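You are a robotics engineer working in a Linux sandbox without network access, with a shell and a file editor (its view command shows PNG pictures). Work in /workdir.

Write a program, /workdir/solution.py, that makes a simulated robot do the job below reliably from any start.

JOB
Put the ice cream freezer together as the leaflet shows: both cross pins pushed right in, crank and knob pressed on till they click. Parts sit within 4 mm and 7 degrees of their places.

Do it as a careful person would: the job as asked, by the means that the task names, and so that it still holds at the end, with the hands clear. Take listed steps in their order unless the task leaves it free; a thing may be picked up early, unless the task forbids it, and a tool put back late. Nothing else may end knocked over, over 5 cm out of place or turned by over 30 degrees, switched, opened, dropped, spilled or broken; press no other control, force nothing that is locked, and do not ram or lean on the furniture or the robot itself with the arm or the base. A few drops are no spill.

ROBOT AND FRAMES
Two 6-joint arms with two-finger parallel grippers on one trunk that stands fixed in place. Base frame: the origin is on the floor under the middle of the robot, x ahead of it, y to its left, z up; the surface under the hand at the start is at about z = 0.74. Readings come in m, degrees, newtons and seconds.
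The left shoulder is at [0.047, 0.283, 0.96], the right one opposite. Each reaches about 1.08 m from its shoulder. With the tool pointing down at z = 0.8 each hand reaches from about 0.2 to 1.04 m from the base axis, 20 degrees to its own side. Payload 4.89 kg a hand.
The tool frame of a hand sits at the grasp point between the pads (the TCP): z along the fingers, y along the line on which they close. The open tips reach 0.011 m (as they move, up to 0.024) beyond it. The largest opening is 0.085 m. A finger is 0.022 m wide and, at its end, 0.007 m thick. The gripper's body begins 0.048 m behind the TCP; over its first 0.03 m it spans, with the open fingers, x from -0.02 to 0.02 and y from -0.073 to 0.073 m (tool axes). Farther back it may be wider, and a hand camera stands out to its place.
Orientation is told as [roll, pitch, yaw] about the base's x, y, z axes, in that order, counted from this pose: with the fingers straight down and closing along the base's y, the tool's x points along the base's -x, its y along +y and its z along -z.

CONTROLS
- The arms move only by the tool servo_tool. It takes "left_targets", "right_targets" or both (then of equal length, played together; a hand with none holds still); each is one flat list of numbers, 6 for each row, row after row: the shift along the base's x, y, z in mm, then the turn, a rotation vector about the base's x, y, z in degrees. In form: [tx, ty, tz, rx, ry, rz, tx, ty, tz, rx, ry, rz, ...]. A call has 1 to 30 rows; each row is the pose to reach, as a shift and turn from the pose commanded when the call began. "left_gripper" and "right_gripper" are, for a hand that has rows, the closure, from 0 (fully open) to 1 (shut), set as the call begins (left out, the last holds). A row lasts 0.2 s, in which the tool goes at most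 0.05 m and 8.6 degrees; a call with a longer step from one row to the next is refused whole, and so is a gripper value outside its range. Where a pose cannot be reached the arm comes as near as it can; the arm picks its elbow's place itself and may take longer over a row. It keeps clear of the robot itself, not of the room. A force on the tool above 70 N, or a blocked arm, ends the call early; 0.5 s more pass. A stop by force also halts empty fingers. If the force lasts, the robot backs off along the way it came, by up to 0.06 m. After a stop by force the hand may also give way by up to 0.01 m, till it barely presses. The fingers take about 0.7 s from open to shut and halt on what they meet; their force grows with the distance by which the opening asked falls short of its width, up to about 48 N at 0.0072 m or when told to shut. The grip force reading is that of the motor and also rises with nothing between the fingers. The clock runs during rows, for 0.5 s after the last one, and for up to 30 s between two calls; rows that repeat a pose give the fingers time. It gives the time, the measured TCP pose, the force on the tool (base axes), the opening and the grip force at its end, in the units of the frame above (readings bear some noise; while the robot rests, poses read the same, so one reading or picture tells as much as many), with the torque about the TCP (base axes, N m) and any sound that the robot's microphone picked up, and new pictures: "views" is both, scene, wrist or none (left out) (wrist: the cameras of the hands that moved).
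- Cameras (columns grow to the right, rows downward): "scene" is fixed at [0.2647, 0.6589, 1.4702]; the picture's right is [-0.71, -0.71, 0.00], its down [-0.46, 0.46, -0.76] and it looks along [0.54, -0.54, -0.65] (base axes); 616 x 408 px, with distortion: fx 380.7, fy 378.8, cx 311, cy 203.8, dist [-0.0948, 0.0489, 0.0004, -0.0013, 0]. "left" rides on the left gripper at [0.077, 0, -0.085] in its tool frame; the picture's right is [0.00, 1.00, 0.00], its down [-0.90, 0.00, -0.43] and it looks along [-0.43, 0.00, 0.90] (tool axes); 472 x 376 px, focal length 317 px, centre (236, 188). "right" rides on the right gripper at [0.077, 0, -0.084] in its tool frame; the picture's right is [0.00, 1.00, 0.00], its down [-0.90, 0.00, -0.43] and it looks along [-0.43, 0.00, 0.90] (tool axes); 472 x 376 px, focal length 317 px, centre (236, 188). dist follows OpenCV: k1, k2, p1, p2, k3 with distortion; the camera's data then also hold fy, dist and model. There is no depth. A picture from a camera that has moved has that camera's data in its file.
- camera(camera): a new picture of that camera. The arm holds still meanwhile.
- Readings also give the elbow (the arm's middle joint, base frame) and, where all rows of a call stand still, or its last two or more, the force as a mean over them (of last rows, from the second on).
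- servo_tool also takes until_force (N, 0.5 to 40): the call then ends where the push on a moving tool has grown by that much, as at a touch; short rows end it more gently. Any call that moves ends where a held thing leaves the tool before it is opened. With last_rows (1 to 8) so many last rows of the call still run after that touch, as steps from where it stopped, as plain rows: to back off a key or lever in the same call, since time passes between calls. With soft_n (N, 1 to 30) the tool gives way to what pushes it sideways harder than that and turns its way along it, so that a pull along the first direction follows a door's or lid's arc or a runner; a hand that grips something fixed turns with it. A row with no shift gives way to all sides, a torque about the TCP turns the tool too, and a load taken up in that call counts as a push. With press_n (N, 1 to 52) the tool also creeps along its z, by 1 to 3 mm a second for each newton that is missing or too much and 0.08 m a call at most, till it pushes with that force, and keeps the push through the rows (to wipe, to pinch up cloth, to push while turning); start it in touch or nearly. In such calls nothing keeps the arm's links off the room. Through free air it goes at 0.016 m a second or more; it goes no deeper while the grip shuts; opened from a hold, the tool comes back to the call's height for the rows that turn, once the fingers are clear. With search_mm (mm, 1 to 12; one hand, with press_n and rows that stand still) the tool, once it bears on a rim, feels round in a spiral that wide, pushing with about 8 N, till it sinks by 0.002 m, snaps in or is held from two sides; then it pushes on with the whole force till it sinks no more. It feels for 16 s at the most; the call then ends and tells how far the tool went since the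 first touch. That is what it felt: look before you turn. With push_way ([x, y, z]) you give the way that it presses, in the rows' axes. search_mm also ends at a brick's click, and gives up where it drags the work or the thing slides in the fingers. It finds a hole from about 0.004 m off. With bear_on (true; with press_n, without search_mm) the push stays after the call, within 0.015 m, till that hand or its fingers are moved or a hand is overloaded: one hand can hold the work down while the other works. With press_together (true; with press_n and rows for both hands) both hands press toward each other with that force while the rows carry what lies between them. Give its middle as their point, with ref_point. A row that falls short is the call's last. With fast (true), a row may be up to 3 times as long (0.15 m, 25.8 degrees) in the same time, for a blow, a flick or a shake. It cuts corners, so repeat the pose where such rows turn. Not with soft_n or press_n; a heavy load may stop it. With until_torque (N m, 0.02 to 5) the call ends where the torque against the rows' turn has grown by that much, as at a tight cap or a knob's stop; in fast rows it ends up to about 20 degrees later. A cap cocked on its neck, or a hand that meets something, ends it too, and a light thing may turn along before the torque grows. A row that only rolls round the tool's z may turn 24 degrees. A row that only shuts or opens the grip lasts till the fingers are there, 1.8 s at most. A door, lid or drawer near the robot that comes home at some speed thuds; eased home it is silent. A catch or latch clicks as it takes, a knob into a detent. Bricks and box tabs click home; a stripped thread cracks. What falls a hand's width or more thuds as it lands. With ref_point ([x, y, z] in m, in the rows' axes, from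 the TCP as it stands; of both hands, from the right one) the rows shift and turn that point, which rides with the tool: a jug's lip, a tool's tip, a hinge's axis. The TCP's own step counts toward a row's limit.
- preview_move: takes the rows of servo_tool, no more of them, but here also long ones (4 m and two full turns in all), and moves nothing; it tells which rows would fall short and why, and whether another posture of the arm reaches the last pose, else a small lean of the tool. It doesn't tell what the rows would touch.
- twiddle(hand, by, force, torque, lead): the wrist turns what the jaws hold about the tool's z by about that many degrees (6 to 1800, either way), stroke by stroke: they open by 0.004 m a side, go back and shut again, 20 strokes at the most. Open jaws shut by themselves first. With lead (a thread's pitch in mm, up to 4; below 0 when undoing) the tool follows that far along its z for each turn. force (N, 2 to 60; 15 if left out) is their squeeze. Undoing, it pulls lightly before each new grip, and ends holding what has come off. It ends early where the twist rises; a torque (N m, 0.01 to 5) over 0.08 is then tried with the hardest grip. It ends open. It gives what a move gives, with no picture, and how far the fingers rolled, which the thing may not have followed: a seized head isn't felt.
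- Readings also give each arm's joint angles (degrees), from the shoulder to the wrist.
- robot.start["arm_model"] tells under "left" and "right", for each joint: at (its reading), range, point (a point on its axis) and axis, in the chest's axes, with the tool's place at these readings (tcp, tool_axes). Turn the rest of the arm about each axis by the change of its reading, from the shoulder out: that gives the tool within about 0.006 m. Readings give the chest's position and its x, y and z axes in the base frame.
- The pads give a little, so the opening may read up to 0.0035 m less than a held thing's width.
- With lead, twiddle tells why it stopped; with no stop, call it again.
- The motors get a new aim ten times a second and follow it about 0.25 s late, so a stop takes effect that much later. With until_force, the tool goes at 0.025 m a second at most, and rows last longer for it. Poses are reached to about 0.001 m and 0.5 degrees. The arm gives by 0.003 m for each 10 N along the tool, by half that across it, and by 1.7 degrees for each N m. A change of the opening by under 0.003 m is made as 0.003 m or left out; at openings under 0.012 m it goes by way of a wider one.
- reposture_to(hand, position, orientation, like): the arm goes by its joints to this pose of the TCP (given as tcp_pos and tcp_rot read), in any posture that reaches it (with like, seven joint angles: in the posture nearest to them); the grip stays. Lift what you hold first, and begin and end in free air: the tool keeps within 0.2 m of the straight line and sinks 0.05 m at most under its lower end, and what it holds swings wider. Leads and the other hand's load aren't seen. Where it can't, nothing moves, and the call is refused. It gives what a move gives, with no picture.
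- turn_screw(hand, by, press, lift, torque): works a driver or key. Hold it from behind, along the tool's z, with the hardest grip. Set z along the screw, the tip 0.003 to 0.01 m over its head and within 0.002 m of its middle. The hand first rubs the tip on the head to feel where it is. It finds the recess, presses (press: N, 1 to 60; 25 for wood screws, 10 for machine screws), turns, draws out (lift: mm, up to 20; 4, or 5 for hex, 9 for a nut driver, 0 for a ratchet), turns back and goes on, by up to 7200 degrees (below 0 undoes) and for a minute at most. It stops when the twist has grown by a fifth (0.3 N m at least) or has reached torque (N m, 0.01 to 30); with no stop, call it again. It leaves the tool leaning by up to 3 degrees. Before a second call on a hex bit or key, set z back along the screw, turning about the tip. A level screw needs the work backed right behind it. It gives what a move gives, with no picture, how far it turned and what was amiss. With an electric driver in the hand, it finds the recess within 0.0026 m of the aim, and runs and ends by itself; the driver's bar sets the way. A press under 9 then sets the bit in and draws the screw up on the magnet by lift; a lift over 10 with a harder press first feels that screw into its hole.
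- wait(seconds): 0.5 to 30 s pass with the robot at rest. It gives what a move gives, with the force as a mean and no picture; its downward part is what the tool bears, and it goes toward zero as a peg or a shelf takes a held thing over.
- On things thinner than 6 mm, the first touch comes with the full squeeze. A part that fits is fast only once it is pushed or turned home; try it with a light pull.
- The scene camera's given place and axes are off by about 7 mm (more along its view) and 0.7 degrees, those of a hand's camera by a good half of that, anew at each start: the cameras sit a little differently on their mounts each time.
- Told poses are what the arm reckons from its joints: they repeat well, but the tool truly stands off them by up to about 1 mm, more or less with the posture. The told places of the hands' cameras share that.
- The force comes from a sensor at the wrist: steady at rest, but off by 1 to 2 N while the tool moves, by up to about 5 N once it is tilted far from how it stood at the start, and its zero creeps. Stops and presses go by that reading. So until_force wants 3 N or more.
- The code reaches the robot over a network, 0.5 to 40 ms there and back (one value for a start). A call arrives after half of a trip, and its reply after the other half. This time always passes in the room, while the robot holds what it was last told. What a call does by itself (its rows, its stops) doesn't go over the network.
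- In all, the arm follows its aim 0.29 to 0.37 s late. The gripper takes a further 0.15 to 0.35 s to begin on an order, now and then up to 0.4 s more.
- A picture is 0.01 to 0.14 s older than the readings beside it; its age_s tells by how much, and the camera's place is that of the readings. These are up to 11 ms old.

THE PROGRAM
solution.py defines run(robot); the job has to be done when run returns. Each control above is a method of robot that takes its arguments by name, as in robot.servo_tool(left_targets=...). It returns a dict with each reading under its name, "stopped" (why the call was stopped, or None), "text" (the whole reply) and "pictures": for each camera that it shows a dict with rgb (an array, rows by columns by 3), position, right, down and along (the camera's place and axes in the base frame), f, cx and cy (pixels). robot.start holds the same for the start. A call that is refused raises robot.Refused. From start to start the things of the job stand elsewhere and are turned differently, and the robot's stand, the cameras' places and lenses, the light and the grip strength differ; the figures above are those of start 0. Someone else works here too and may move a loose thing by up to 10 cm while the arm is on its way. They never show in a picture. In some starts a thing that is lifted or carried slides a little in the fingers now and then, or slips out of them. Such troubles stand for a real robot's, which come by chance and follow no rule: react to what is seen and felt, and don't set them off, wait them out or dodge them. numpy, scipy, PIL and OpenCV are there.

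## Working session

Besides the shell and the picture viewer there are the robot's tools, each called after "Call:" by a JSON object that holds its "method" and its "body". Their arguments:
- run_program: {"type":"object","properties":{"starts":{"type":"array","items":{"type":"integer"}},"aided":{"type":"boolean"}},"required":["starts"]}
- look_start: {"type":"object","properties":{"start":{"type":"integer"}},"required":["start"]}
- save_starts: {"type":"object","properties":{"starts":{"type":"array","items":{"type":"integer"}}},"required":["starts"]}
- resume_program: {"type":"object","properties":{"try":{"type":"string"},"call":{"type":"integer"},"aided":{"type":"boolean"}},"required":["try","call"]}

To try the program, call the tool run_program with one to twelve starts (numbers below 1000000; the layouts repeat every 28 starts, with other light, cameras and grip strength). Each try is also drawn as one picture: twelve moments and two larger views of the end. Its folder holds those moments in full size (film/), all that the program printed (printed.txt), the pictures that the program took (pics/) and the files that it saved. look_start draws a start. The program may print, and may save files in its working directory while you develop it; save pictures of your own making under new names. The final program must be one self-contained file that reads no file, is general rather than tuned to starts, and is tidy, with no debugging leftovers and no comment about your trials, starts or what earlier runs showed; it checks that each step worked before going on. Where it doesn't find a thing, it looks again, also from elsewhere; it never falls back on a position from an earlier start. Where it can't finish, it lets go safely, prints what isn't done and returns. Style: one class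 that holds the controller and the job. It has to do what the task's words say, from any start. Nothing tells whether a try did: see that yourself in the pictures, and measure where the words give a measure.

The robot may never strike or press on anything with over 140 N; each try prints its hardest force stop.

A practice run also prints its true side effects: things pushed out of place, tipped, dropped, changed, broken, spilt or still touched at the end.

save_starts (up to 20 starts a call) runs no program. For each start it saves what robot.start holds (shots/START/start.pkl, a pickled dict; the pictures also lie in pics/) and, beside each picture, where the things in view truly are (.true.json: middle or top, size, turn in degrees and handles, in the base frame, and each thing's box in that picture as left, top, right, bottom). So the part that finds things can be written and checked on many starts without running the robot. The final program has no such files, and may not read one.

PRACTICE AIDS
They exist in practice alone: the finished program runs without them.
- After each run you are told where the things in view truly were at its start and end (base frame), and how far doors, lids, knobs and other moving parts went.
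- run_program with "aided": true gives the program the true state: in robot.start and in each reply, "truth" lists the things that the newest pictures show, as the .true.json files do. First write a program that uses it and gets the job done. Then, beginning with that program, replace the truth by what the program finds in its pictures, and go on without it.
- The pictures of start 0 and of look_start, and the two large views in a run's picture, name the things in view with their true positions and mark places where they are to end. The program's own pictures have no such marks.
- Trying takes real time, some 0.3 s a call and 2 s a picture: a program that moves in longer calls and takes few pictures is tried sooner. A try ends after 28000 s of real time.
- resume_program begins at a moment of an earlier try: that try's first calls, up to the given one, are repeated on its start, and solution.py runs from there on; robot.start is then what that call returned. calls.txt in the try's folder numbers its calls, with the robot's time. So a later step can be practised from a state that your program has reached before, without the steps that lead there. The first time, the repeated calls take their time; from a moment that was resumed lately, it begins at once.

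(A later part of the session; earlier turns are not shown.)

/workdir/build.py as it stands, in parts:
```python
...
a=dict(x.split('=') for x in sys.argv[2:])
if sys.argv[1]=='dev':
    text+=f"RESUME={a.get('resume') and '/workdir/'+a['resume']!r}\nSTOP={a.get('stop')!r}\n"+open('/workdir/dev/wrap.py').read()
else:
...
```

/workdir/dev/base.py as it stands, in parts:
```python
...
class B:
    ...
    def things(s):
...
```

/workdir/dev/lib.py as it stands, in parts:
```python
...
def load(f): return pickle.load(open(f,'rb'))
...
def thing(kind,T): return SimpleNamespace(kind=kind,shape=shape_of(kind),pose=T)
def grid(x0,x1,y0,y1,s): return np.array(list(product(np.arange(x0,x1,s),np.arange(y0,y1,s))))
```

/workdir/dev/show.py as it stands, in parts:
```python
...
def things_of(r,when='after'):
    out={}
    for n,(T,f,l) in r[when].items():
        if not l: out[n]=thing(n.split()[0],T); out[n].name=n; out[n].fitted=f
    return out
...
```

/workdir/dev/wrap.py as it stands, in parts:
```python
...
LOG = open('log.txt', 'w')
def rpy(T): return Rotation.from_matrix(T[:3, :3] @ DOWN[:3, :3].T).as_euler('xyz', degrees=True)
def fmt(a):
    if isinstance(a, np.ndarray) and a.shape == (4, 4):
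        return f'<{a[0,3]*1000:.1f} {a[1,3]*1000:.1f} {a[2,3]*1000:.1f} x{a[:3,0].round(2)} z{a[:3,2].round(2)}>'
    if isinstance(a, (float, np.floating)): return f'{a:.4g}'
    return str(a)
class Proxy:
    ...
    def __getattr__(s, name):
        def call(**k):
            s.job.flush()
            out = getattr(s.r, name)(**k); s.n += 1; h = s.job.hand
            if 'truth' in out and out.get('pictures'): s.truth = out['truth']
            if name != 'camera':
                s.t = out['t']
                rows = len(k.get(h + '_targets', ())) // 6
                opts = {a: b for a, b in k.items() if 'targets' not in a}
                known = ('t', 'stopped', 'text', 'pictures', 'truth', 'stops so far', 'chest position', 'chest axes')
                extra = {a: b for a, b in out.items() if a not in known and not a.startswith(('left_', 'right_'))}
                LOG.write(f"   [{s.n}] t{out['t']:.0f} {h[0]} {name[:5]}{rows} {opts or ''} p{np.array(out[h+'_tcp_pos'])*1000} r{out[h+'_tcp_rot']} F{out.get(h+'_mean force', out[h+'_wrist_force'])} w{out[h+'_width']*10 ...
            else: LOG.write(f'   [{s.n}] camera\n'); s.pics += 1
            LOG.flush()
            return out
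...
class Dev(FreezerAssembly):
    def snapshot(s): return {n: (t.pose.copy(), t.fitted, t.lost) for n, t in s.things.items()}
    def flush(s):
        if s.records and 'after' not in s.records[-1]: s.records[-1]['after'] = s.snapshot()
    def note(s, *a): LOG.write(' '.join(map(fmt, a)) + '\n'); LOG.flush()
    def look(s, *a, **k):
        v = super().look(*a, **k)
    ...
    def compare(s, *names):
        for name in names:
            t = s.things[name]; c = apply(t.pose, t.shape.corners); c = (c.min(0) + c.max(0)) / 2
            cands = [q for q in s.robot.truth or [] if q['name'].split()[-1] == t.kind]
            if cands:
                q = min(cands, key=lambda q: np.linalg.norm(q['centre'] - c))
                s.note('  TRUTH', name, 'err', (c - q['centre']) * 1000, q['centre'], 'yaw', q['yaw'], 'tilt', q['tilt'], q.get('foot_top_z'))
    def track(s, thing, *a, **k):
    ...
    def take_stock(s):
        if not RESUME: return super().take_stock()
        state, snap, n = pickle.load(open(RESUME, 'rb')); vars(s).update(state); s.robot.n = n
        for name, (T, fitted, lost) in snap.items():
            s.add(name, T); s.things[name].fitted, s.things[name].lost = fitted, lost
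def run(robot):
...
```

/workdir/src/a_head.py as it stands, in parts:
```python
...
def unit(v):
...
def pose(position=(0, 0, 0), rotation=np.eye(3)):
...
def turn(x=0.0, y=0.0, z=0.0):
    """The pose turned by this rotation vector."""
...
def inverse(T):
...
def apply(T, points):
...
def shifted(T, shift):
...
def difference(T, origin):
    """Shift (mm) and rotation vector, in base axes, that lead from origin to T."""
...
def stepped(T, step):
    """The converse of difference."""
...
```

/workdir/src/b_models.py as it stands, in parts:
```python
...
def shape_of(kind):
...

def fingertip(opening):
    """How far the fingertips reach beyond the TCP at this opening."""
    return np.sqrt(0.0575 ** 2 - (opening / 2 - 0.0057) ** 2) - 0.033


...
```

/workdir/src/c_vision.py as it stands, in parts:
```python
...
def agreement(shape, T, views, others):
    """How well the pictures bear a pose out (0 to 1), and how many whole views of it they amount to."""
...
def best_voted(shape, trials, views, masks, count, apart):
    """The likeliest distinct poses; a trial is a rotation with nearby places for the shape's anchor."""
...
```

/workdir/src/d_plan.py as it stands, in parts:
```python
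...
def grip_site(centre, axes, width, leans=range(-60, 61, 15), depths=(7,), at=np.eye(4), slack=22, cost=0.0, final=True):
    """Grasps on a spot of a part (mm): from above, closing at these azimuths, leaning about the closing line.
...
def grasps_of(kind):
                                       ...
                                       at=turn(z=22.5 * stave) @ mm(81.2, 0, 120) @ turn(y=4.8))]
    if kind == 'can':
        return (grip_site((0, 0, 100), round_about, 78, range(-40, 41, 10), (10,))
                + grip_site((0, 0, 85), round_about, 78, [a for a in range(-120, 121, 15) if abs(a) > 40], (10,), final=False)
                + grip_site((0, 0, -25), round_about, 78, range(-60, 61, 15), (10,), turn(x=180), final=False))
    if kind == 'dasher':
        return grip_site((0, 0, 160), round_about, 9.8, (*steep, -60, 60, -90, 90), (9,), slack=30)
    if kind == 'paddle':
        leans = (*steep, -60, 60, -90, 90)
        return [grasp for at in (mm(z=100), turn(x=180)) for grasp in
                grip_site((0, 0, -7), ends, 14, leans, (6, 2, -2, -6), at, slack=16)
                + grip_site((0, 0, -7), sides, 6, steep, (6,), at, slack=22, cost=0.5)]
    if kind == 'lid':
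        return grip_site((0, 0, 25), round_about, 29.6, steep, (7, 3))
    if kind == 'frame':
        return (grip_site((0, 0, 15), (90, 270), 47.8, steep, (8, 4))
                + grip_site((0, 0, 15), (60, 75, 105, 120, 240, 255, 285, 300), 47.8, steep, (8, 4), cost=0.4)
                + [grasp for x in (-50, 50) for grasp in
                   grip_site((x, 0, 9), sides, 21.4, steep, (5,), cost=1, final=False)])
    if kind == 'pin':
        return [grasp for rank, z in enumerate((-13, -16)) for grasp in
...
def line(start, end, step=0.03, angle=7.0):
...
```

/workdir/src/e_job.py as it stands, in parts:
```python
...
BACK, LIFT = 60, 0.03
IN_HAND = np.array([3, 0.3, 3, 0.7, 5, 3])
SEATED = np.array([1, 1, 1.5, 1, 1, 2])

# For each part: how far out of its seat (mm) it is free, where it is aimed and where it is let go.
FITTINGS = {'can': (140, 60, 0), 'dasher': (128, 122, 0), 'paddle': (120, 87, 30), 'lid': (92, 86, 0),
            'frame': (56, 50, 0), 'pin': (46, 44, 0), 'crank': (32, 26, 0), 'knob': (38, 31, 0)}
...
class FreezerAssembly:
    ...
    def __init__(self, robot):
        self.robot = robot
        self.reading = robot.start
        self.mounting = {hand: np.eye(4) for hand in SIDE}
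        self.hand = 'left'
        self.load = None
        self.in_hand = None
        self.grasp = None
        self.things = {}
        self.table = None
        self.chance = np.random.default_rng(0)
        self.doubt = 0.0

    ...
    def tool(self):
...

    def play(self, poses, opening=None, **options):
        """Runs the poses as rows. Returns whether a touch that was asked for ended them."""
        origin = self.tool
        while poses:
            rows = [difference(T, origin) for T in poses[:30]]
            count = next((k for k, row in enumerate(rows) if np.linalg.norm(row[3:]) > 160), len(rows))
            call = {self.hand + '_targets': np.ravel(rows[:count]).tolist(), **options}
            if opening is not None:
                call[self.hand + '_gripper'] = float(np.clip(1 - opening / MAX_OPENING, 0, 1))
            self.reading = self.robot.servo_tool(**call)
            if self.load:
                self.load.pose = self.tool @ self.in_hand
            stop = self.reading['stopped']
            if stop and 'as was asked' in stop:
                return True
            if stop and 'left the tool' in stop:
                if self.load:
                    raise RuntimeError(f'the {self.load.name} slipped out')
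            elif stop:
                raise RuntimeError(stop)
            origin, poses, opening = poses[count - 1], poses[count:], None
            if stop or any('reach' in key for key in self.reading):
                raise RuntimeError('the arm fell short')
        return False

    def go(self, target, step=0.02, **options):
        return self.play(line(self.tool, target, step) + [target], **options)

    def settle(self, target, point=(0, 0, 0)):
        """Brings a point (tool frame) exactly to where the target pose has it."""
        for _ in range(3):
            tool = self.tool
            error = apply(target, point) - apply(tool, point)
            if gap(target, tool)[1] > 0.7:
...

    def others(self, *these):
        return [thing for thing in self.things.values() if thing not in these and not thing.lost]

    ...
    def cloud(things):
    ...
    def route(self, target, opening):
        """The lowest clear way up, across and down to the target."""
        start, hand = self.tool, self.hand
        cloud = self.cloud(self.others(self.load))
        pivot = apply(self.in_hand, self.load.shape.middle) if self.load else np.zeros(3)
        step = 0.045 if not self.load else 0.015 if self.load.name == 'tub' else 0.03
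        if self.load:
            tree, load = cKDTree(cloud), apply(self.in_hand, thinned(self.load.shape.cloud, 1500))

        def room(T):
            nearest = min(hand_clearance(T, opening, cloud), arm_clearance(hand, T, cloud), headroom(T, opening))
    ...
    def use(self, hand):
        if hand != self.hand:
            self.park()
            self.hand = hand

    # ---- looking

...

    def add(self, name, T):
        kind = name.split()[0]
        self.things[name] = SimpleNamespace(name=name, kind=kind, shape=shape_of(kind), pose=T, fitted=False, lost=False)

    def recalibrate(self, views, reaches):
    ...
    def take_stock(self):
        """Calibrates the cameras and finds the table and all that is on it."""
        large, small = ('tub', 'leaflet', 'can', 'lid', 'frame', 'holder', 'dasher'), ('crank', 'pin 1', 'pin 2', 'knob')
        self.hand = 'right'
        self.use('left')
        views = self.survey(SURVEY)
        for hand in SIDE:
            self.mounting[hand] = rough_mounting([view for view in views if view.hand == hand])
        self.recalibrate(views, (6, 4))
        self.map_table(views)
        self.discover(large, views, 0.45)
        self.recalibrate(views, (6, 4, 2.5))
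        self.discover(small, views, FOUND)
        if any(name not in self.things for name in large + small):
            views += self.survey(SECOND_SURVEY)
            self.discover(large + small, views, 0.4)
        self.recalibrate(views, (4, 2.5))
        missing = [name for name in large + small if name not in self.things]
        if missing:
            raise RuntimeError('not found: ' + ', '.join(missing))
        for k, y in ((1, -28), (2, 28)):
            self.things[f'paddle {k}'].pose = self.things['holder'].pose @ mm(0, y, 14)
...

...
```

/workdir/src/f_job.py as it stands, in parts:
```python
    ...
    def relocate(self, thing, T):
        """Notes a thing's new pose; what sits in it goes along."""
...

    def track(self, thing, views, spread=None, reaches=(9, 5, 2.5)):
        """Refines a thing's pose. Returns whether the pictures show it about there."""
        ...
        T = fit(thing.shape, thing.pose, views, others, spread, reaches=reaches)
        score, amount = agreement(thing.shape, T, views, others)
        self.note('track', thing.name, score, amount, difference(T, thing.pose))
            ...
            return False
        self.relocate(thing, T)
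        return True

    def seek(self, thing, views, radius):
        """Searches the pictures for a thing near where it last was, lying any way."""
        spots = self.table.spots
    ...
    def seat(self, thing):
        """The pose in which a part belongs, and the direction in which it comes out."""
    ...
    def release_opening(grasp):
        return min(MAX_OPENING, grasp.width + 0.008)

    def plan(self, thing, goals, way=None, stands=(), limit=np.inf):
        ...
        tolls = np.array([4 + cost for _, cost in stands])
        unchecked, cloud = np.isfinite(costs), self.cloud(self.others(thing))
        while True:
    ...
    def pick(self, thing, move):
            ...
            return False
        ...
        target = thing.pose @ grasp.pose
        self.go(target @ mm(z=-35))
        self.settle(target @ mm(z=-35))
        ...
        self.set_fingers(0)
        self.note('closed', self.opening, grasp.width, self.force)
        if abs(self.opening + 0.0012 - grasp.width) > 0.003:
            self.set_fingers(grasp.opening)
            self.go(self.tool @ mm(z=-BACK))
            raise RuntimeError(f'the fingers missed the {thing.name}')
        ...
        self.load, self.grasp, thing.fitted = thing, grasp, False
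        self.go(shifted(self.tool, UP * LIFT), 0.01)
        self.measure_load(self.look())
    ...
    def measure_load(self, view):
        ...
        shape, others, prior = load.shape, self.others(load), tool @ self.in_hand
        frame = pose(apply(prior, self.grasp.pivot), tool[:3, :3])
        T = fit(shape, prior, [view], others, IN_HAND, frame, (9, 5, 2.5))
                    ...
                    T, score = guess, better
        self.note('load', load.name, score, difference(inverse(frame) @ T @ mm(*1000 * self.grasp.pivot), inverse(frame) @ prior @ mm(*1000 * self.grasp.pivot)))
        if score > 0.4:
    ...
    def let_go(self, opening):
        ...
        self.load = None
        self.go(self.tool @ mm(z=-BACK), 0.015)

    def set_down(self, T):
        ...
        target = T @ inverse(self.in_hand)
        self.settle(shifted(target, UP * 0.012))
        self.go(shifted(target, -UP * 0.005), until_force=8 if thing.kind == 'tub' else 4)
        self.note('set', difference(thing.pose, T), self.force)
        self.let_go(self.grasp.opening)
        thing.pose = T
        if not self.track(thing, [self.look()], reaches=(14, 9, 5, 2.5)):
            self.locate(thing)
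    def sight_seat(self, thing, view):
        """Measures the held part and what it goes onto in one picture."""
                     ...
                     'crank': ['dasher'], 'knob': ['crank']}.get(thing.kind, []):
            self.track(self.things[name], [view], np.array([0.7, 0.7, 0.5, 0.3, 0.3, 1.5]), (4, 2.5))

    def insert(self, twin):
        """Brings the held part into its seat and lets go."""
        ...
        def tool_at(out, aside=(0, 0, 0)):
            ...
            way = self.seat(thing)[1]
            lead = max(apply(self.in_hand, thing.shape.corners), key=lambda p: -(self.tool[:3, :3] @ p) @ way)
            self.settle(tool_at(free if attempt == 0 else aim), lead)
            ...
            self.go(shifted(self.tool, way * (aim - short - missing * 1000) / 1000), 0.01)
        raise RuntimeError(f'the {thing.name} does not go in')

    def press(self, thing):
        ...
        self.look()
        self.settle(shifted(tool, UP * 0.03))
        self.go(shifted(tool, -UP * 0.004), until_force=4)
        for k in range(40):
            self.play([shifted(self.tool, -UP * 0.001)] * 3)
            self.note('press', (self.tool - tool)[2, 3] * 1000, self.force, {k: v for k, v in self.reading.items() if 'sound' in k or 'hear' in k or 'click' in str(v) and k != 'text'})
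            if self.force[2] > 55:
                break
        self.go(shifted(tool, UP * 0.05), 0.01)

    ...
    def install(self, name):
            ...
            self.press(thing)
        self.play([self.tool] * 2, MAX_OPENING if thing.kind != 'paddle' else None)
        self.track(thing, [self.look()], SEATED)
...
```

```bash
cd /workdir; python - <<'E'
import re
def sub(f,a,b,n=1):
    s=open(f).read(); assert s.count(a)>=1,(f,a); open(f,'w').write(s.replace(a,b) if n==0 else s.replace(a,b,n))
def between(f,a,b,new):
    s=open(f).read(); i=s.index(a); k=s.index(b,i); open(f,'w').write(s[:i]+new+s[k:])
open('dev/ed.py','w').write('''
def P(f): return '/workdir/src/'+{'a':'a_head','b':'b_models','c':'c_vision','d':'d_plan','e':'e_job','f':'f_job','g':'g_job'}[f]+'.py' if len(f)==1 else f
def sub(f,a,b,n=1):
    f=P(f); s=open(f).read(); assert s.count(a)==1 or n==0 and a in s,(f,s.count(a),a); open(f,'w').write(s.replace(a,b))
def between(f,a,b,new):
    f=P(f); s=open(f).read(); assert s.count(a)==1,(s.count(a),a); i=s.index(a); k=s.index(b,i); open(f,'w').write(s[:i]+new+s[k:])
''')
E
cd dev; python - <<'E'
from ed import *
between('e','    def play(self','    def others(self','''    def play(self, poses, opening=None, **options):
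        """Runs the poses as rows. Returns whether a touch that was asked for ended them."""
        while poses:
            rows = [difference(T, self.aim) for T in poses[:30]]
            count = next((k for k, row in enumerate(rows) if np.linalg.norm(row[3:]) > 160), len(rows))
            call = {self.hand + '_targets': np.ravel(rows[:count]).tolist(), **options}
            if opening is not None:
                call[self.hand + '_gripper'] = float(np.clip(1 - opening / MAX_OPENING, 0, 1))
            self.reading = self.robot.servo_tool(**call)
            stop = self.reading['stopped'] or ''
            if any('out of reach' in key for key in self.reading):
                stop += ' the arm fell short'
            error = difference(self.tool, poses[count - 1])
            self.aim = self.tool if stop or options else stepped(poses[count - 1], 0.2 * error)
            if self.load:
                self.load.pose = self.tool @ self.in_hand
            if 'as was asked' in stop:
                return True
            if 'left the tool' in stop and self.load:
                raise RuntimeError(f'the {self.load.name} slipped out')
            if stop and 'left the tool' not in stop:
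                raise RuntimeError(stop)
            poses, opening = line(self.aim, poses[-1]) if stop else poses[count:], None
        return False

    def go(self, *targets, step=0.02, **options):
        stops = [self.aim, *targets]
        return self.play([T for a, b in zip(stops, stops[1:]) for T in line(a, b, step)] + stops[-1:], **options)

    def set_fingers(self, opening):
        self.play([self.aim] * 4, opening)

''')
sub('e',"        self.hand = 'left'\n","        self.hand = 'right'\n        self.aim = self.tool\n")
sub('e',"        self.hand = 'right'\n        self.use('left')\n","        self.use('left')\n")
sub('e',"            self.hand = hand\n","            self.hand = hand\n            self.aim = self.tool\n")
sub('e',"start, hand = self.tool, self.hand","start, hand = self.aim, self.hand")
sub('e',"""    def add(self, name, T):
        kind = name.split()[0]
        self.things[name] = SimpleNamespace(name=name, kind=kind, shape=shape_of(kind), pose=T, fitted=False, lost=False)""","""    def add(self, name, T):
        kind = name.split()[0]
        self.things[name] = SimpleNamespace(name=name, kind=kind, shape=shape_of(kind), pose=T, fitted=False, lost=False,
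                                            floor=TABLE + 0.014 * (kind == 'paddle'))""")
sub('e',"IN_HAND = np.array([3, 0.3, 3, 0.7, 5, 3])\n","HELD = np.array([0.7, 0.3, 3, 0.4, 0.8, 1])\nSLID = np.array([3, 0.3, 3, 0.7, 5, 3])\nLOOSE = np.array([10, 10, 0.7, 0.3, 0.3, 10])\n")
sub('e',"SEATED = np.array([1, 1, 1.5, 1, 1, 2])","SEATED = np.array([1, 1, 0.7, 0.2, 0.2, 2])")
sub('e',"'paddle': (120, 87, 30)","'paddle': (120, 87, 50)")
sub('b',"def fingertip(opening):",'''def levelled(shape, T, floor):
    """The nearest pose in which the shape rests on a level floor."""
    up = max((rest[2, :3] for rest in shape.rests), key=T[2, :3].dot)
    T = stepped(T, np.r_[0, 0, 0, np.degrees(np.cross(T[:3, :3] @ up, UP))])
    return shifted(T, UP * (floor - apply(T, shape.corners)[:, 2].min()))


def fingertip(opening):''')
between('f','    def track(self','        score, amount = agreement(thing.shape, T, views, others)','''    def track(self, thing, views, spread=LOOSE, reaches=(9, 5, 2.5)):
        """Refines a thing's pose. Returns whether the pictures show it about there."""
        others = self.others(thing)
        prior = levelled(thing.shape, thing.pose, thing.floor)
        T = fit(thing.shape, thing.pose, views, others, spread, reaches=reaches, prior=prior)
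''')
sub('f',"        self.relocate(thing, T)\n        return True\n\n    def locate","        self.relocate(thing, T)\n        thing.floor = TABLE\n        return True\n\n    def locate")
between('f','        self.go(target @ mm(z=-35))','        self.note(\'closed\'','''        if self.go(target @ mm(z=-BACK), target, until_force=5) and gap(self.tool, target)[0] > 3:
            self.go(target @ mm(z=-BACK))
            raise RuntimeError(f'the fingers met something on the way to the {thing.name}')
        self.set_fingers(0)
''')
sub('f',"self.go(shifted(self.tool, UP * LIFT), 0.01)","self.go(shifted(self.aim, UP * LIFT), step=0.01)")
between('f','        frame = pose(apply(prior, self.grasp.pivot)','        self.note(\'load\'','''        closing = tool[:3, 1]
        level = unit(np.cross(closing, UP))
        frame = pose(apply(prior, self.grasp.pivot), np.stack([level, closing, np.cross(level, closing)], 1))
        T = fit(shape, prior, [view], others, HELD, frame, (5, 2.5))
        score = agreement(shape, T, [view], others)[0]
        guesses = [prior]
        if score < 0.7:
            slides = np.insert(grid((-0.009, 0.0091), (-0.036, 0.009), 0.0015), 1, 0, 1) @ frame[:3, :3].T
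            turned = [frame @ turn(y=angle) @ inverse(frame) @ prior for angle in range(-30, 31, 3)]
            trials = [(R[:3, :3], apply(R, shape.anchor) + slides) for R in turned]
            guesses += best_voted(shape, trials, [view], [view.free], 3, 0.003)
        for guess in guesses:
            guess = fit(shape, guess, [view], others, SLID, frame, (9, 5, 2.5))
            better = agreement(shape, guess, [view], others)[0]
            if better > score + 0.1:
                T, score = guess, better
''')
sub('f',"self.go(self.tool @ mm(z=-BACK), 0.015)","self.go(self.aim @ mm(z=-BACK), step=0.015)")
sub('f',"""        self.settle(shifted(target, UP * 0.012))
        self.go(shifted(target, -UP * 0.005), until_force""","""        self.go(shifted(target, UP * 0.012), shifted(target, -UP * 0.005), until_force""")
sub('f',"        thing.pose = T\n        if not self.track(thing, [self.look()], reaches=(14","        thing.pose, thing.floor = T, TABLE\n        if not self.track(thing, [self.look()], reaches=(14")
sub('f',"[view], np.array([0.7, 0.7, 0.5, 0.3, 0.3, 1.5]), (4, 2.5))","[view], SEATED, (4, 2.5))")
between('f','            lead = max(apply(self.in_hand','        raise RuntimeError(f\'the {thing.name} does not go in','''            self.go(tool_at(free if attempt == 0 else aim), tool_at(aim), until_force=5)
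            self.sight_seat(thing, self.look())
            side = unit(np.cross(way, (1, 1, 0.3)))
            aside = turn(*way * 90 * attempt)[:3, :3] @ side * (0.0013 if attempt > 1 else 0)
            self.go(tool_at(aim, aside), tool_at(short - (2 if short == 0 else 0), aside), until_force=6)
            missing = (self.tool - tool_at(0))[:3, 3] @ way * 1000
            self.note('insert', thing.name, missing, self.force)
            if missing < {'crank': 12, 'knob': 12, 'paddle': 73}.get(thing.kind, 4):
                thing.pose, thing.fitted = self.seat(thing)[0] @ twin, True
                thing.floor = apply(thing.pose, thing.shape.corners)[:, 2].min()
                self.let_go(self.release_opening(self.grasp))
                return
            self.go(shifted(self.aim, way * (aim - missing) / 1000), step=0.01)
''')
sub('f',"        self.settle(shifted(tool, UP * 0.03))\n","")
sub('f',"self.play([shifted(self.tool, -UP * 0.001)] * 3)","self.play([shifted(self.aim, -UP * 0.0015)] * 3)")
sub('f',"self.note('press', (self.tool - tool)[2, 3] * 1000, self.force, {k: v for k, v in self.reading.items() if 'sound' in k or 'hear' in k or 'click' in str(v) and k != 'text'})","self.note('press', (self.tool - tool)[2, 3] * 1000)")
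sub('f',"self.go(shifted(tool, UP * 0.05), 0.01)","self.go(shifted(tool, UP * 0.05), step=0.01)")
sub('f',"self.play([self.tool] * 2, MAX_OPENING if thing.kind != 'paddle' else None)","self.play([self.aim] * 2, MAX_OPENING if thing.kind != 'paddle' else None)")
sub('f',"self.go(self.tool @ mm(z=-BACK))","self.go(self.aim @ mm(z=-BACK))")
sub('f',"return min(MAX_OPENING, grasp.width + 0.008)","return min(MAX_OPENING, grasp.width + (0.004 if grasp.width == 0.014 else 0.008))")
sub('f',"        unchecked, cloud = np.isfinite(costs), self.cloud(self.others(thing))","        unchecked, cloud = np.isfinite(costs), self.cloud(self.others(thing, self.things['dasher'] if thing.kind == 'paddle' else None))")
between('d',"        leans = (*steep, -60, 60, -90, 90)\n","    if kind == 'lid':","""        return [grasp for at in (mm(z=100), turn(x=180)) for grasp in
                grip_site((0, 0, -7), ends, 14, (-60, -50, -40, -30, 30, 40, 50, 60), (6, 2, -2, -6), at, slack=16)]
""")
w='/workdir/dev/wrap.py'
between(w,"                LOG.write(f\"   [{s.n}] t","            else: LOG","""                extra = {a: b for a, b in extra.items() if 'joints allow' not in a}
                o = ' '.join(f"{a.split('_')[-1][0]}{b:.2f}" if isinstance(b, float) else f'{a[0]}{b}' for a, b in opts.items())
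                v = lambda x, f: ' '.join(format(q, f) for q in x)
                stop = (out['stopped'] or '').split('):')[-1].split(';')[0].replace(' the force on the tool changed by as much as was asked', 'TOUCH')
                LOG.write(f"   [{s.n}] {h[0]}{rows} {o} p {v(np.array(out[h+'_tcp_pos'])*1000,'.1f')} r {v(out[h+'_tcp_rot'],'.0f')} F {v(out.get(h+'_mean force', out[h+'_wrist_force']),'.0f')} w{out[h+'_width']*1000:.1f} {stop} {extra or ''}\\n")
""")
sub(w,"else: LOG.write(f'   [{s.n}] camera\\n'); s.pics += 1","else: s.pics += 1")
sub(w,"""        return f'<{a[0,3]*1000:.1f} {a[1,3]*1000:.1f} {a[2,3]*1000:.1f} x{a[:3,0].round(2)} z{a[:3,2].round(2)}>'
    if isinstance(a, (float, np.floating)): return f'{a:.4g}'""","""        return f'<{a[0,3]*1000:.0f} {a[1,3]*1000:.0f} {a[2,3]*1000:.0f} lean{np.degrees(np.arccos(min(1,abs(a[2,2])))):.0f} yaw{rpy(a)[2]:.0f}>'
    if isinstance(a, np.ndarray): return '[' + ' '.join(f'{x:.1f}' if abs(a).max() > 1 or len(a) > 2 else f'{x:.2f}' for x in a) + ']'
    if isinstance(a, (float, np.floating)): return f'{a:.2f}'""")
sub(w,"LOG.write(' '.join(map(fmt, a)) + '\\n')","LOG.write(f'{s.robot.n} ' + ' '.join(map(fmt, a)) + '\\n')")
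sub(w,"s.note('  TRUTH', name, 'err', (c - q['centre']) * 1000, q['centre'], 'yaw', q['yaw'], 'tilt', q['tilt'], q.get('foot_top_z'))","LOG.seek(LOG.tell() - 1); LOG.write(f\" | err {fmt((c - q['centre']) * 1000)} y{q['yaw']:.0f} t{q['tilt']} z{q.get('foot_top_z')[0]*1000:.0f}\\n\")")
sub(w,"(t.pose.copy(), t.fitted, t.lost)","(t.pose.copy(), t.fitted, t.lost, t.floor)")
sub(w,"for name, (T, fitted, lost) in snap.items():\n            s.add(name, T); s.things[name].fitted, s.things[name].lost = fitted, lost","for name, (T, fitted, lost, floor) in snap.items():\n            s.add(name, T); vars(s.things[name]).update(fitted=fitted, lost=lost, floor=floor)\n        s.aim = s.tool")
sub('/workdir/dev/show.py',"for n,(T,f,l) in","for n,(T,f,l,*_) in")
E
cd ..; python build.py dev
```

```text
1598 lines
```

Call:
{"method": "run_program", "body": {"starts": [2,9], "aided": true}}

```text
start 2: the program ran to its end; ended at 504 s after 293 calls; force stops 0; side effects: none; picture: runs/018_start2/film.png
truly, at the start (base frame, m): ice cream freezer tub middle [0.781, -0.045, 0.828], turned 5.0 degrees; cream can middle [0.694, 0.138, 0.798], turned -18.0 degrees; freezer dasher middle [0.994, 0.055, 0.831], turned -3.0 degrees; beech paddle middle [0.83, 0.33, 0.804], turned -84.0 degrees; beech paddle middle [0.886, 0.336, 0.804], turned -84.0 degrees; can lid middle [0.719, 0.355, 0.756], turned 112.0 degrees; crank frame middle [0.851, -0.392, 0.752], turned 7.0 degrees; cross pin middle [0.745, -0.177, 0.748], turned -64.0 degrees; cross pin middle [0.644, -0.2, 0.748], turned 61.0 degrees; freezer crank middle [0.866, -0.274, 0.756], turned -109.0 degrees; crank knob middle [0.667, -0.333, 0.753], turned 172.0 degrees
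truly, at the end (base frame, m): ice cream freezer tub middle [0.801, 0.008, 0.828], turned -90.0 degrees; cream can middle [0.801, 0.009, 0.812], turned 29.0 degrees; freezer dasher middle [0.801, 0.01, 0.849], turned -88.0 degrees; can lid middle [0.801, 0.01, 0.879], turned 93.0 degrees; crank frame middle [0.801, 0.009, 0.91], turned 90.0 degrees; cross pin middle [0.79, -0.079, 0.906], turned -90.0 degrees; cross pin middle [0.789, 0.097, 0.906], turned -91.0 degrees; freezer crank middle [0.802, -0.023, 0.939], turned -88.0 degrees; crank knob middle [0.803, -0.057, 0.954], turned -174.0 degrees
Trying again: the lid slipped out
Trying again: the fingers met something on the way to the knob
calls 293 pics 88 t 504 cpu 48

start 9: the program ran to its end; ended at 544 s after 286 calls; force stops 0; side effects: none; picture: runs/018_start9/film.png
truly, at the start (base frame, m): ice cream freezer tub middle [0.829, -0.004, 0.828], turned 178.0 degrees; cream can middle [0.767, 0.271, 0.798], turned 5.0 degrees; freezer dasher middle [0.868, 0.159, 0.831], turned 154.0 degrees; beech paddle middle [0.869, 0.298, 0.804], turned -118.0 degrees; beech paddle middle [0.919, 0.272, 0.804], turned -118.0 degrees; can lid middle [0.766, 0.466, 0.756], turned -152.0 degrees; crank frame middle [0.925, -0.211, 0.752], turned -83.0 degrees; cross pin middle [0.655, -0.047, 0.748], turned 12.0 degrees; cross pin middle [0.677, -0.115, 0.748], turned 108.0 degrees; freezer crank middle [0.806, -0.209, 0.756], turned -105.0 degrees; crank knob middle [0.693, -0.227, 0.753], turned 120.0 degrees; paddle holder middle [0.894, 0.285, 0.758], turned -118.0 degrees
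truly, at the end (base frame, m): ice cream freezer tub middle [0.797, 0.028, 0.828], turned -85.0 degrees; cream can middle [0.796, 0.028, 0.812], turned -40.0 degrees; freezer dasher middle [0.796, 0.028, 0.849], turned 94.0 degrees; can lid middle [0.796, 0.028, 0.878], turned 170.0 degrees; crank frame middle [0.797, 0.028, 0.91], turned -84.0 degrees; cross pin middle [0.777, 0.114, 0.906], turned -86.0 degrees; cross pin middle [0.766, -0.139, 0.748], turned 102.0 degrees; freezer crank middle [0.806, -0.209, 0.756], turned -105.0 degrees; crank knob middle [0.693, -0.227, 0.753], turned 120.0 degrees
Trying again: the tub is not where it was
Trying again: the tub is not where it was
Trying again: the tub is not where it was
Trying again: the tub is not where it was
Trying again: the tub is not where it was
Trying again: the tub is not where it was
Not finished: there is no place to put the pin 2 down
calls 286 pics 98 t 544 cpu 52
```

```bash
cd /workdir; sed -n '/install paddle 1/,/install lid/p' runs/018_start2/log.txt | grep -v "track tub" | cut -c1-150 | grep -A3 -B1 "insert\|plan" | head -30;  sed -n '/install crank/,$p' runs/018_start2/log.txt | grep -v "track tub\|press" | cut -c1-170 | head -130
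```

```text
71 ===== install paddle 1 call 71 cpu 38.65
71 plan paddle 1 0 1.72 left <877 336 863 lean30 yaw7> <790 31 872 lean30 yaw0>
   [72] l20 g0.00 p 847.0 332.9 1015.2 r -0 -30 7 F 1 -0 0 w85.1  
73 track paddle 1 0.95 0.79 [-0.4 -2.3 0.1 0.0 0.1 -0.9] | err [-0.4 -0.8 -0.2] y-84 t0 z754
   [74] l6 g0.65 p 846.5 331.2 915.1 r -0 -30 6 F 1 0 0 w30.4  
--
   [84] l4 u6 p 789.4 32.3 923.0 r -0 -30 -0 F 1 0 -0 w14.0  
84 insert paddle 1 49.94 [1.3 0.2 -0.2]
   [85] l4 g0.79 p 789.4 32.4 923.1 r -0 -30 -0 F 1 1 0 w17.5  
   [86] l6  p 759.9 32.8 974.9 r -0 -30 -0 F 2 0 -1 w17.8  
   [87] l2  p 760.0 32.9 974.8 r -0 -30 -0 F 1 1 -1 w17.5  
--
88 ===== install paddle 2 call 88 cpu 39.50
88 plan paddle 2 0 1.73 left <821 330 863 lean30 yaw7> <791 -15 872 lean30 yaw-0>
   [89] l10 g0.00 p 791.4 325.9 1014.9 r -0 -30 7 F 1 0 -0 w85.1  
90 track paddle 2 0.97 0.79 [-0.8 -1.1 0.4 0.1 0.2 -0.3] | err [-0.4 -0.5 -0.0] y-84 t0 z754
   [91] l6 g0.65 p 791.1 324.6 914.5 r 0 -30 6 F 1 1 -0 w29.7  
--
   [101] l4 u6 p 790.3 -14.7 922.4 r 0 -29 1 F 1 0 -0 w14.0  
101 insert paddle 2 49.61 [1.4 0.0 -0.1]
   [102] l4 g0.79 p 790.3 -14.8 922.5 r 0 -29 1 F 1 -0 0 w17.5  
   [103] l6  p 761.2 -15.0 975.5 r 0 -29 1 F 1 0 -0 w17.8  
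   [104] l2  p 761.2 -15.0 975.4 r 0 -29 1 F 1 0 -0 w17.8  
188 ===== install crank call 188 cpu 45.24
188 plan crank 0 1.40 right <875 -246 772 lean10 yaw71> <799 6 955 lean10 yaw90>
   [189] r15 g0.00 p 871.5 -255.9 930.3 r -0 -10 72 F -0 0 0 w84.7  
190 track crank 0.72 1.00 [0.1 -1.0 0.6 -0.2 0.3 -0.0] | err [0.4 0.2 0.3] y-109 t0 z740
   [191] r6 g0.44 p 872.2 -256.6 831.5 r 0 -10 71 F -0 0 -0 w47.9  
192 track crank 0.83 1.00 [0.4 -0.2 0.3 0.2 -0.2 0.0] | err [0.8 0.0 0.3] y-109 t0 z740
192 track crank 0.78 2.00 [-0.0 0.0 -0.1 -0.1 0.0 0.0] | err [0.7 0.1 0.4] y-109 t0 z740
   [193] r6 u5 p 876.1 -247.0 772.5 r 0 -10 71 F -0 0 0 w47.9  
   [194] r4 g1.00 p 876.0 -246.8 773.2 r -0 -10 72 F -0 0 0 w25.5  
194 closed 0.03 0.03 [-0.4 0.5 0.3]
   [195] r5  p 875.6 -246.5 803.2 r -0 -10 72 F -0 0 -1 w25.5  
196 load crank 0.82 [-0.2 -0.0 0.3 0.8 -0.5 -0.4] | err [0.7 0.2 -0.1] y-110 t0 z770
   [197] r18  p 798.4 7.5 987.6 r -1 -10 90 F -0 0 -1 w25.5  
198 load crank 0.71 [0.2 0.1 0.2 -0.0 -0.5 0.0] | err [0.6 0.4 -0.3] y-91 t1 z954
198 track dasher 1.00 0.01 [-1.5 0.0 0.2 0.0 0.2 0.0] | err [1.4 -0.2 -1.0] y-90 t0 z758
   [199] r3 u5 p 800.6 6.4 981.5 r -1 -9 91 F 0 0 -0 w25.5  
200 load crank 0.74 [0.1 -0.0 0.3 0.0 -0.0 -0.0] | err [-0.2 0.1 0.4] y-91 t1 z948
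200 track dasher 0.00 0.00 [0.0 0.0 0.1 0.0 0.4 0.0] | err [1.1 -0.1 -0.9] y-90 t0 z758
   [201] r4 u6 p 800.0 6.2 956.9 r -0 -9 91 F -0 0 1 w25.5 TOUCH {'stopped in row 4 (right hand)': "the force on the tool changed by as much as was asked; the commanded p
201 insert crank 1.75 [-0.2 0.4 0.9]
   [202] r4 g0.61 p 800.0 6.2 956.9 r -0 -9 91 F -0 0 0 w33.3  
   [203] r5  p 800.2 -4.0 1015.5 r -0 -9 91 F -1 1 -0 w33.3  
204 track crank 0.79 1.00 [0.6 0.1 0.0 0.6 0.7 -0.6] | err [0.8 0.1 -0.2] y-91 t0 z924
   [205] r12 g1.00 p 801.3 8.4 1005.7 r 0 0 30 F 0 0 -0 w0.0  
   [207] r3 u4 p 801.0 9.2 970.8 r 0 0 30 F -0 0 0 w0.0 TOUCH {'stopped in row 3 (right hand)': "the force on the tool changed by as much as was asked; the commanded pose
   [208] r3  p 801.0 9.2 970.7 r 0 0 30 F -0 0 3 w0.0  
   [209] r3  p 801.1 9.2 970.7 r 0 0 30 F -0 0 5 w0.0  
   [210] r3  p 801.2 9.3 970.7 r 0 0 30 F -0 0 6 w0.0  
   [211] r3  p 801.4 9.4 970.6 r 0 -0 30 F -0 -0 10 w0.0  
   [212] r3  p 801.5 9.5 970.6 r 0 -0 30 F -1 0 12 w0.0  
   [213] r3  p 801.3 9.4 970.5 r 0 -0 30 F -0 0 15 w0.0  
   [214] r3  p 801.4 9.5 970.5 r 0 -0 30 F -0 0 17 w0.0  
   [215] r3  p 801.4 9.6 970.4 r -0 -0 30 F -0 -0 21 w0.0  
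   [216] r3  p 801.2 9.6 970.3 r -0 -0 30 F 0 0 23 w0.0  
   [217] r3  p 800.9 9.4 969.3 r -0 -0 30 F -1 -0 24 w0.0  {'heard': 'snap'}
   [218] r3  p 800.9 9.4 969.3 r -0 -0 30 F -1 -0 26 w0.0  
   [219] r3  p 800.9 9.5 969.3 r -0 -0 30 F -1 -0 29 w0.0  
   [220] r3  p 800.9 9.5 969.3 r -0 -0 30 F -1 -0 31 w0.0  
   [221] r3  p 800.9 9.5 969.3 r -0 -0 30 F -1 -0 34 w0.0  
   [222] r3  p 801.0 9.5 969.3 r -0 -0 30 F -1 -1 36 w0.0  
   [223] r3  p 801.0 9.6 969.2 r -0 -0 30 F -1 -1 39 w0.0  
   [224] r3  p 801.0 9.6 969.2 r -0 -1 30 F -2 -1 41 w0.0  
   [225] r3  p 801.1 9.6 969.2 r -0 -1 30 F -2 -1 44 w0.0  
   [226] r3  p 801.1 9.5 969.2 r -0 -1 30 F -2 -1 46 w0.0  
   [227] r3  p 801.1 9.5 969.2 r -0 -1 30 F -2 -1 49 w0.0  
   [228] r3  p 800.9 9.5 969.2 r -0 -1 30 F -1 -1 51 w0.0  
   [229] r3  p 801.2 9.5 969.1 r -0 -1 30 F -3 -2 53 w0.0  
   [230] r3  p 800.9 9.5 969.1 r -0 -1 30 F -1 -1 56 w0.0  
   [231] r7  p 800.6 8.8 993.6 r 0 1 30 F 0 -0 -1 w0.0  
   [232] r2 g0.00 p 800.2 8.6 993.7 r 0 1 30 F 0 0 -0 w85.1  
233 track crank 0.88 1.00 [0.3 0.6 0.7 -0.0 -0.0 -0.5] | err [0.1 0.4 0.8] y-91 t0 z923
233 ===== install knob call 233 cpu 46.36
233 plan knob 0 3.77 right <689 -336 766 lean45 yaw-8> <790 -59 978 lean40 yaw15>
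   [234] r14 g0.00 p 731.4 -341.2 890.8 r 0 45 -8 F 1 2 -0 w85.1  
235 track knob 0.87 1.00 [-0.1 -0.0 0.3 0.0 0.1 -0.3] | err [-0.2 -0.4 1.1] y172 t84 z737
   [236] r6 g0.44 p 731.8 -341.9 794.9 r 0 45 -8 F 1 2 -1 w48.3  
237 track knob 0.88 1.00 [0.6 -0.1 0.8 -0.0 -0.2 -0.3] | err [0.4 -0.6 2.0] y172 t84 z737
237 track knob 0.87 2.00 [-0.2 0.0 -0.2 0.0 0.0 0.1] | err [0.2 -0.5 1.8] y172 t84 z737
   [238] r5 u5 p 695.2 -336.8 762.9 r 0 45 -8 F 1 2 1 w48.3 TOUCH {'stopped in row 4 (right hand)': "the force on the tool changed by as much as was asked; the commanded 
   [239] r4  p 731.9 -342.1 809.7 r 0 45 -8 F 1 2 -1 w48.3  
239 !!!! RuntimeError('the fingers met something on the way to the knob')
239 plan knob 0 3.94 right <690 -336 767 lean45 yaw-8> <790 -59 978 lean40 yaw15>
   [240] r4 g0.00 p 732.6 -342.1 909.6 r -0 45 -8 F 1 2 -1 w85.1  
241 track knob 0.91 1.00 [-0.2 0.3 -0.6 0.0 0.1 -0.2] | err [-0.1 -0.2 1.2] y172 t84 z737
   [242] r6 g0.44 p 732.0 -342.4 808.6 r 0 45 -8 F 1 2 -0 w48.3  
243 track knob 0.93 0.99 [-0.0 -0.2 0.4 -0.0 -0.1 0.0] | err [-0.1 -0.4 1.6] y172 t84 z737
243 track knob 0.92 1.99 [0.1 -0.0 0.2 -0.0 -0.0 0.1] | err [0.1 -0.4 1.8] y172 t84 z737
   [244] r6 u5 p 690.2 -336.2 766.3 r -0 45 -8 F 1 2 -0 w48.3  
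   [245] r4 g1.00 p 690.2 -336.2 766.4 r -0 45 -8 F 1 2 -0 w27.6  
245 closed 0.03 0.03 [1.1 2.3 -0.3]
   [246] r5  p 689.8 -335.9 796.1 r -0 45 -8 F 1 2 -1 w27.6  
247 load knob 0.92 [0.2 -0.3 1.2 0.0 -0.5 -0.3] | err [-0.3 -0.5 2.6] y166 t84 z766
   [248] r22  p 791.5 -57.9 1016.4 r -0 -39 15 F -1 -1 0 w27.6  
249 load knob 0.86 [0.7 0.5 0.8 1.0 -1.0 0.2] | err [-1.1 -0.2 0.3] y-166 t4 z969
249 track crank 0.92 0.96 [0.4 0.4 -0.7 0.0 -0.3 0.0] | err [-0.2 0.3 -0.0] y-91 t0 z923
   [250] r3 u5 p 791.2 -59.4 1008.3 r -2 -38 16 F -1 -1 0 w27.6  
251 load knob 0.88 [-0.1 0.2 -0.1 1.2 -0.2 0.2] | err [-1.7 0.1 -0.1] y-166 t3 z961
251 track crank 0.91 0.93 [0.1 -0.2 0.0 0.0 0.2 -0.1] | err [-0.1 0.3 -0.1] y-91 t0 z923
   [252] r4 u6 p 791.6 -58.8 999.8 r -3 -38 16 F -1 -1 0 w27.6 TOUCH {'stopped in row 3 (right hand)': "the force on the tool changed by as much as was asked; the command
252 insert knob 22.56 [-0.6 -0.8 0.3]
   [253] r2  p 791.4 -58.5 1007.5 r -3 -38 16 F -1 -0 -1 w27.6  
   [254] r3 u5 p 791.1 -58.6 1008.3 r -3 -38 16 F -1 -1 -0 w27.6  
255 load knob 0.91 [-0.2 -0.2 0.0 0.6 1.5 0.0] | err [-1.0 0.3 -0.1] y-166 t4 z961
255 track crank 0.92 0.90 [-0.1 -0.2 -0.2 0.1 -0.0 -0.0] | err [-0.2 0.2 -0.3] y-91 t0 z923
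   [256] r4 u6 p 791.2 -58.3 999.6 r -4 -40 16 F -0 -0 0 w27.6 TOUCH {'stopped in row 3 (right hand)': "the force on the tool changed by as much as was asked; the command
256 insert knob 22.78 [-0.1 -0.5 0.0]
   [257] r2  p 790.9 -58.5 1007.7 r -4 -40 16 F -0 -1 -0 w27.6  
   [258] r3 u5 p 791.0 -58.4 1007.7 r -4 -40 16 F -0 -1 -0 w27.6  
259 load knob 0.93 [-0.3 -0.0 0.1 0.5 1.5 0.0] | err [-2.0 -0.6 0.7] y-166 t3 z961
259 track crank 0.94 0.90 [0.3 0.1 -0.1 -0.0 0.1 0.2] | err [-0.4 0.3 -0.1] y-90 t0 z923
   [260] r4 u6 p 791.8 -59.3 978.6 r -5 -41 17 F -0 -0 2 w27.6 TOUCH {'stopped in row 4 (right hand)': "the force on the tool changed by as much as was asked; the command
260 insert knob 2.04 [-0.5 -0.2 1.9]
   [261] r4 g0.58 p 792.3 -59.0 978.4 r -5 -41 17 F -0 -1 1 w36.4  
   [262] r5  p 752.8 -66.0 1023.2 r -5 -42 17 F -0 -1 -0 w36.4  
263 track knob 0.81 0.98 [-1.5 0.2 0.7 0.4 -0.6 -0.1] | err [-2.1 -0.4 0.4] y-174 t0 z933
   [264] r10 g1.00 p 801.0 -56.4 1034.5 r -0 0 30 F 0 0 -0 w0.0  
   [266] r3 u4 p 800.3 -56.6 1001.9 r -0 0 30 F 0 0 2 w0.0 TOUCH {'stopped in row 3 (right hand)': "the force on the tool changed by as much as was asked; the commanded p
   [267] r3  p 800.3 -56.6 1001.7 r -0 0 30 F 0 0 3 w0.0  
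   [268] r3  p 800.4 -56.6 1001.6 r -0 0 30 F 0 0 5 w0.0  
   [269] r3  p 800.5 -56.7 1001.5 r -0 0 30 F -0 -0 7 w0.0  
   [270] r3  p 800.7 -57.0 1000.4 r -0 0 30 F -1 -1 9 w0.0  {'heard': 'snap'}
   [271] r3  p 800.6 -56.8 1000.4 r -0 -0 30 F -1 -2 11 w0.0  
   [272] r3  p 800.7 -57.3 1000.3 r -0 -0 30 F -0 -1 14 w0.0  
   [273] r3  p 800.7 -57.1 1000.3 r -0 -0 30 F -0 -2 16 w0.0  
   [274] r3  p 800.6 -57.2 1000.3 r -0 -0 30 F -0 -3 20 w0.0  
   [275] r3  p 800.6 -57.3 1000.2 r -0 -0 30 F -0 -3 22 w0.0  
   [276] r3  p 800.7 -57.5 1000.1 r -0 -0 30 F -0 -3 25 w0.0  
   [277] r3  p 800.8 -57.8 1000.2 r -0 -0 30 F -1 -3 27 w0.0  
   [278] r3  p 800.9 -57.9 1000.1 r -0 -0 30 F -1 -3 29 w0.0  
   [279] r3  p 801.0 -58.1 1000.0 r -0 -0 30 F -1 -4 32 w0.0  
   [280] r3  p 801.1 -58.0 1000.0 r -0 -1 30 F -1 -5 34 w0.0  
   [281] r3  p 801.2 -58.0 1000.0 r -0 -1 30 F -1 -6 37 w0.0  
   [282] r3  p 801.2 -58.1 999.9 r -0 -1 30 F -1 -5 39 w0.0  
   [283] r3  p 801.0 -58.4 999.6 r -1 -1 30 F -1 -5 42 w0.0  
   [284] r3  p 801.5 -58.4 999.5 r -1 -1 30 F -1 -6 44 w0.0  
   [285] r3  p 801.3 -58.7 999.4 r -1 -1 30 F -1 -6 47 w0.0  
   [286] r3  p 801.8 -59.0 999.6 r -1 -1 30 F -2 -7 49 w0.0  
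   [287] r3  p 801.4 -59.0 999.6 r -1 -1 30 F -1 -8 51 w0.0  
   [288] r3  p 801.8 -58.9 999.5 r -1 -1 30 F -2 -9 54 w0.0  
   [289] r3  p 801.4 -59.2 999.4 r -1 -1 30 F -0 -8 56 w0.0  
   [290] r7  p 798.8 -54.3 1023.8 r 1 1 30 F 0 0 -1 w0.0  
   [291] r2 g0.00 p 798.8 -54.3 1023.7 r 1 1 30 F 0 0 -1 w85.1  
292 track knob 0.79 1.00 [1.6 -0.2 1.7 0.0 0.2 -0.2] | err [-0.9 0.2 1.6] y-174 t0 z932
   [293] r19 g0.00 p 419.4 -598.7 1102.8 r 0 1 0 F 0 0 -1 w85.1  
```

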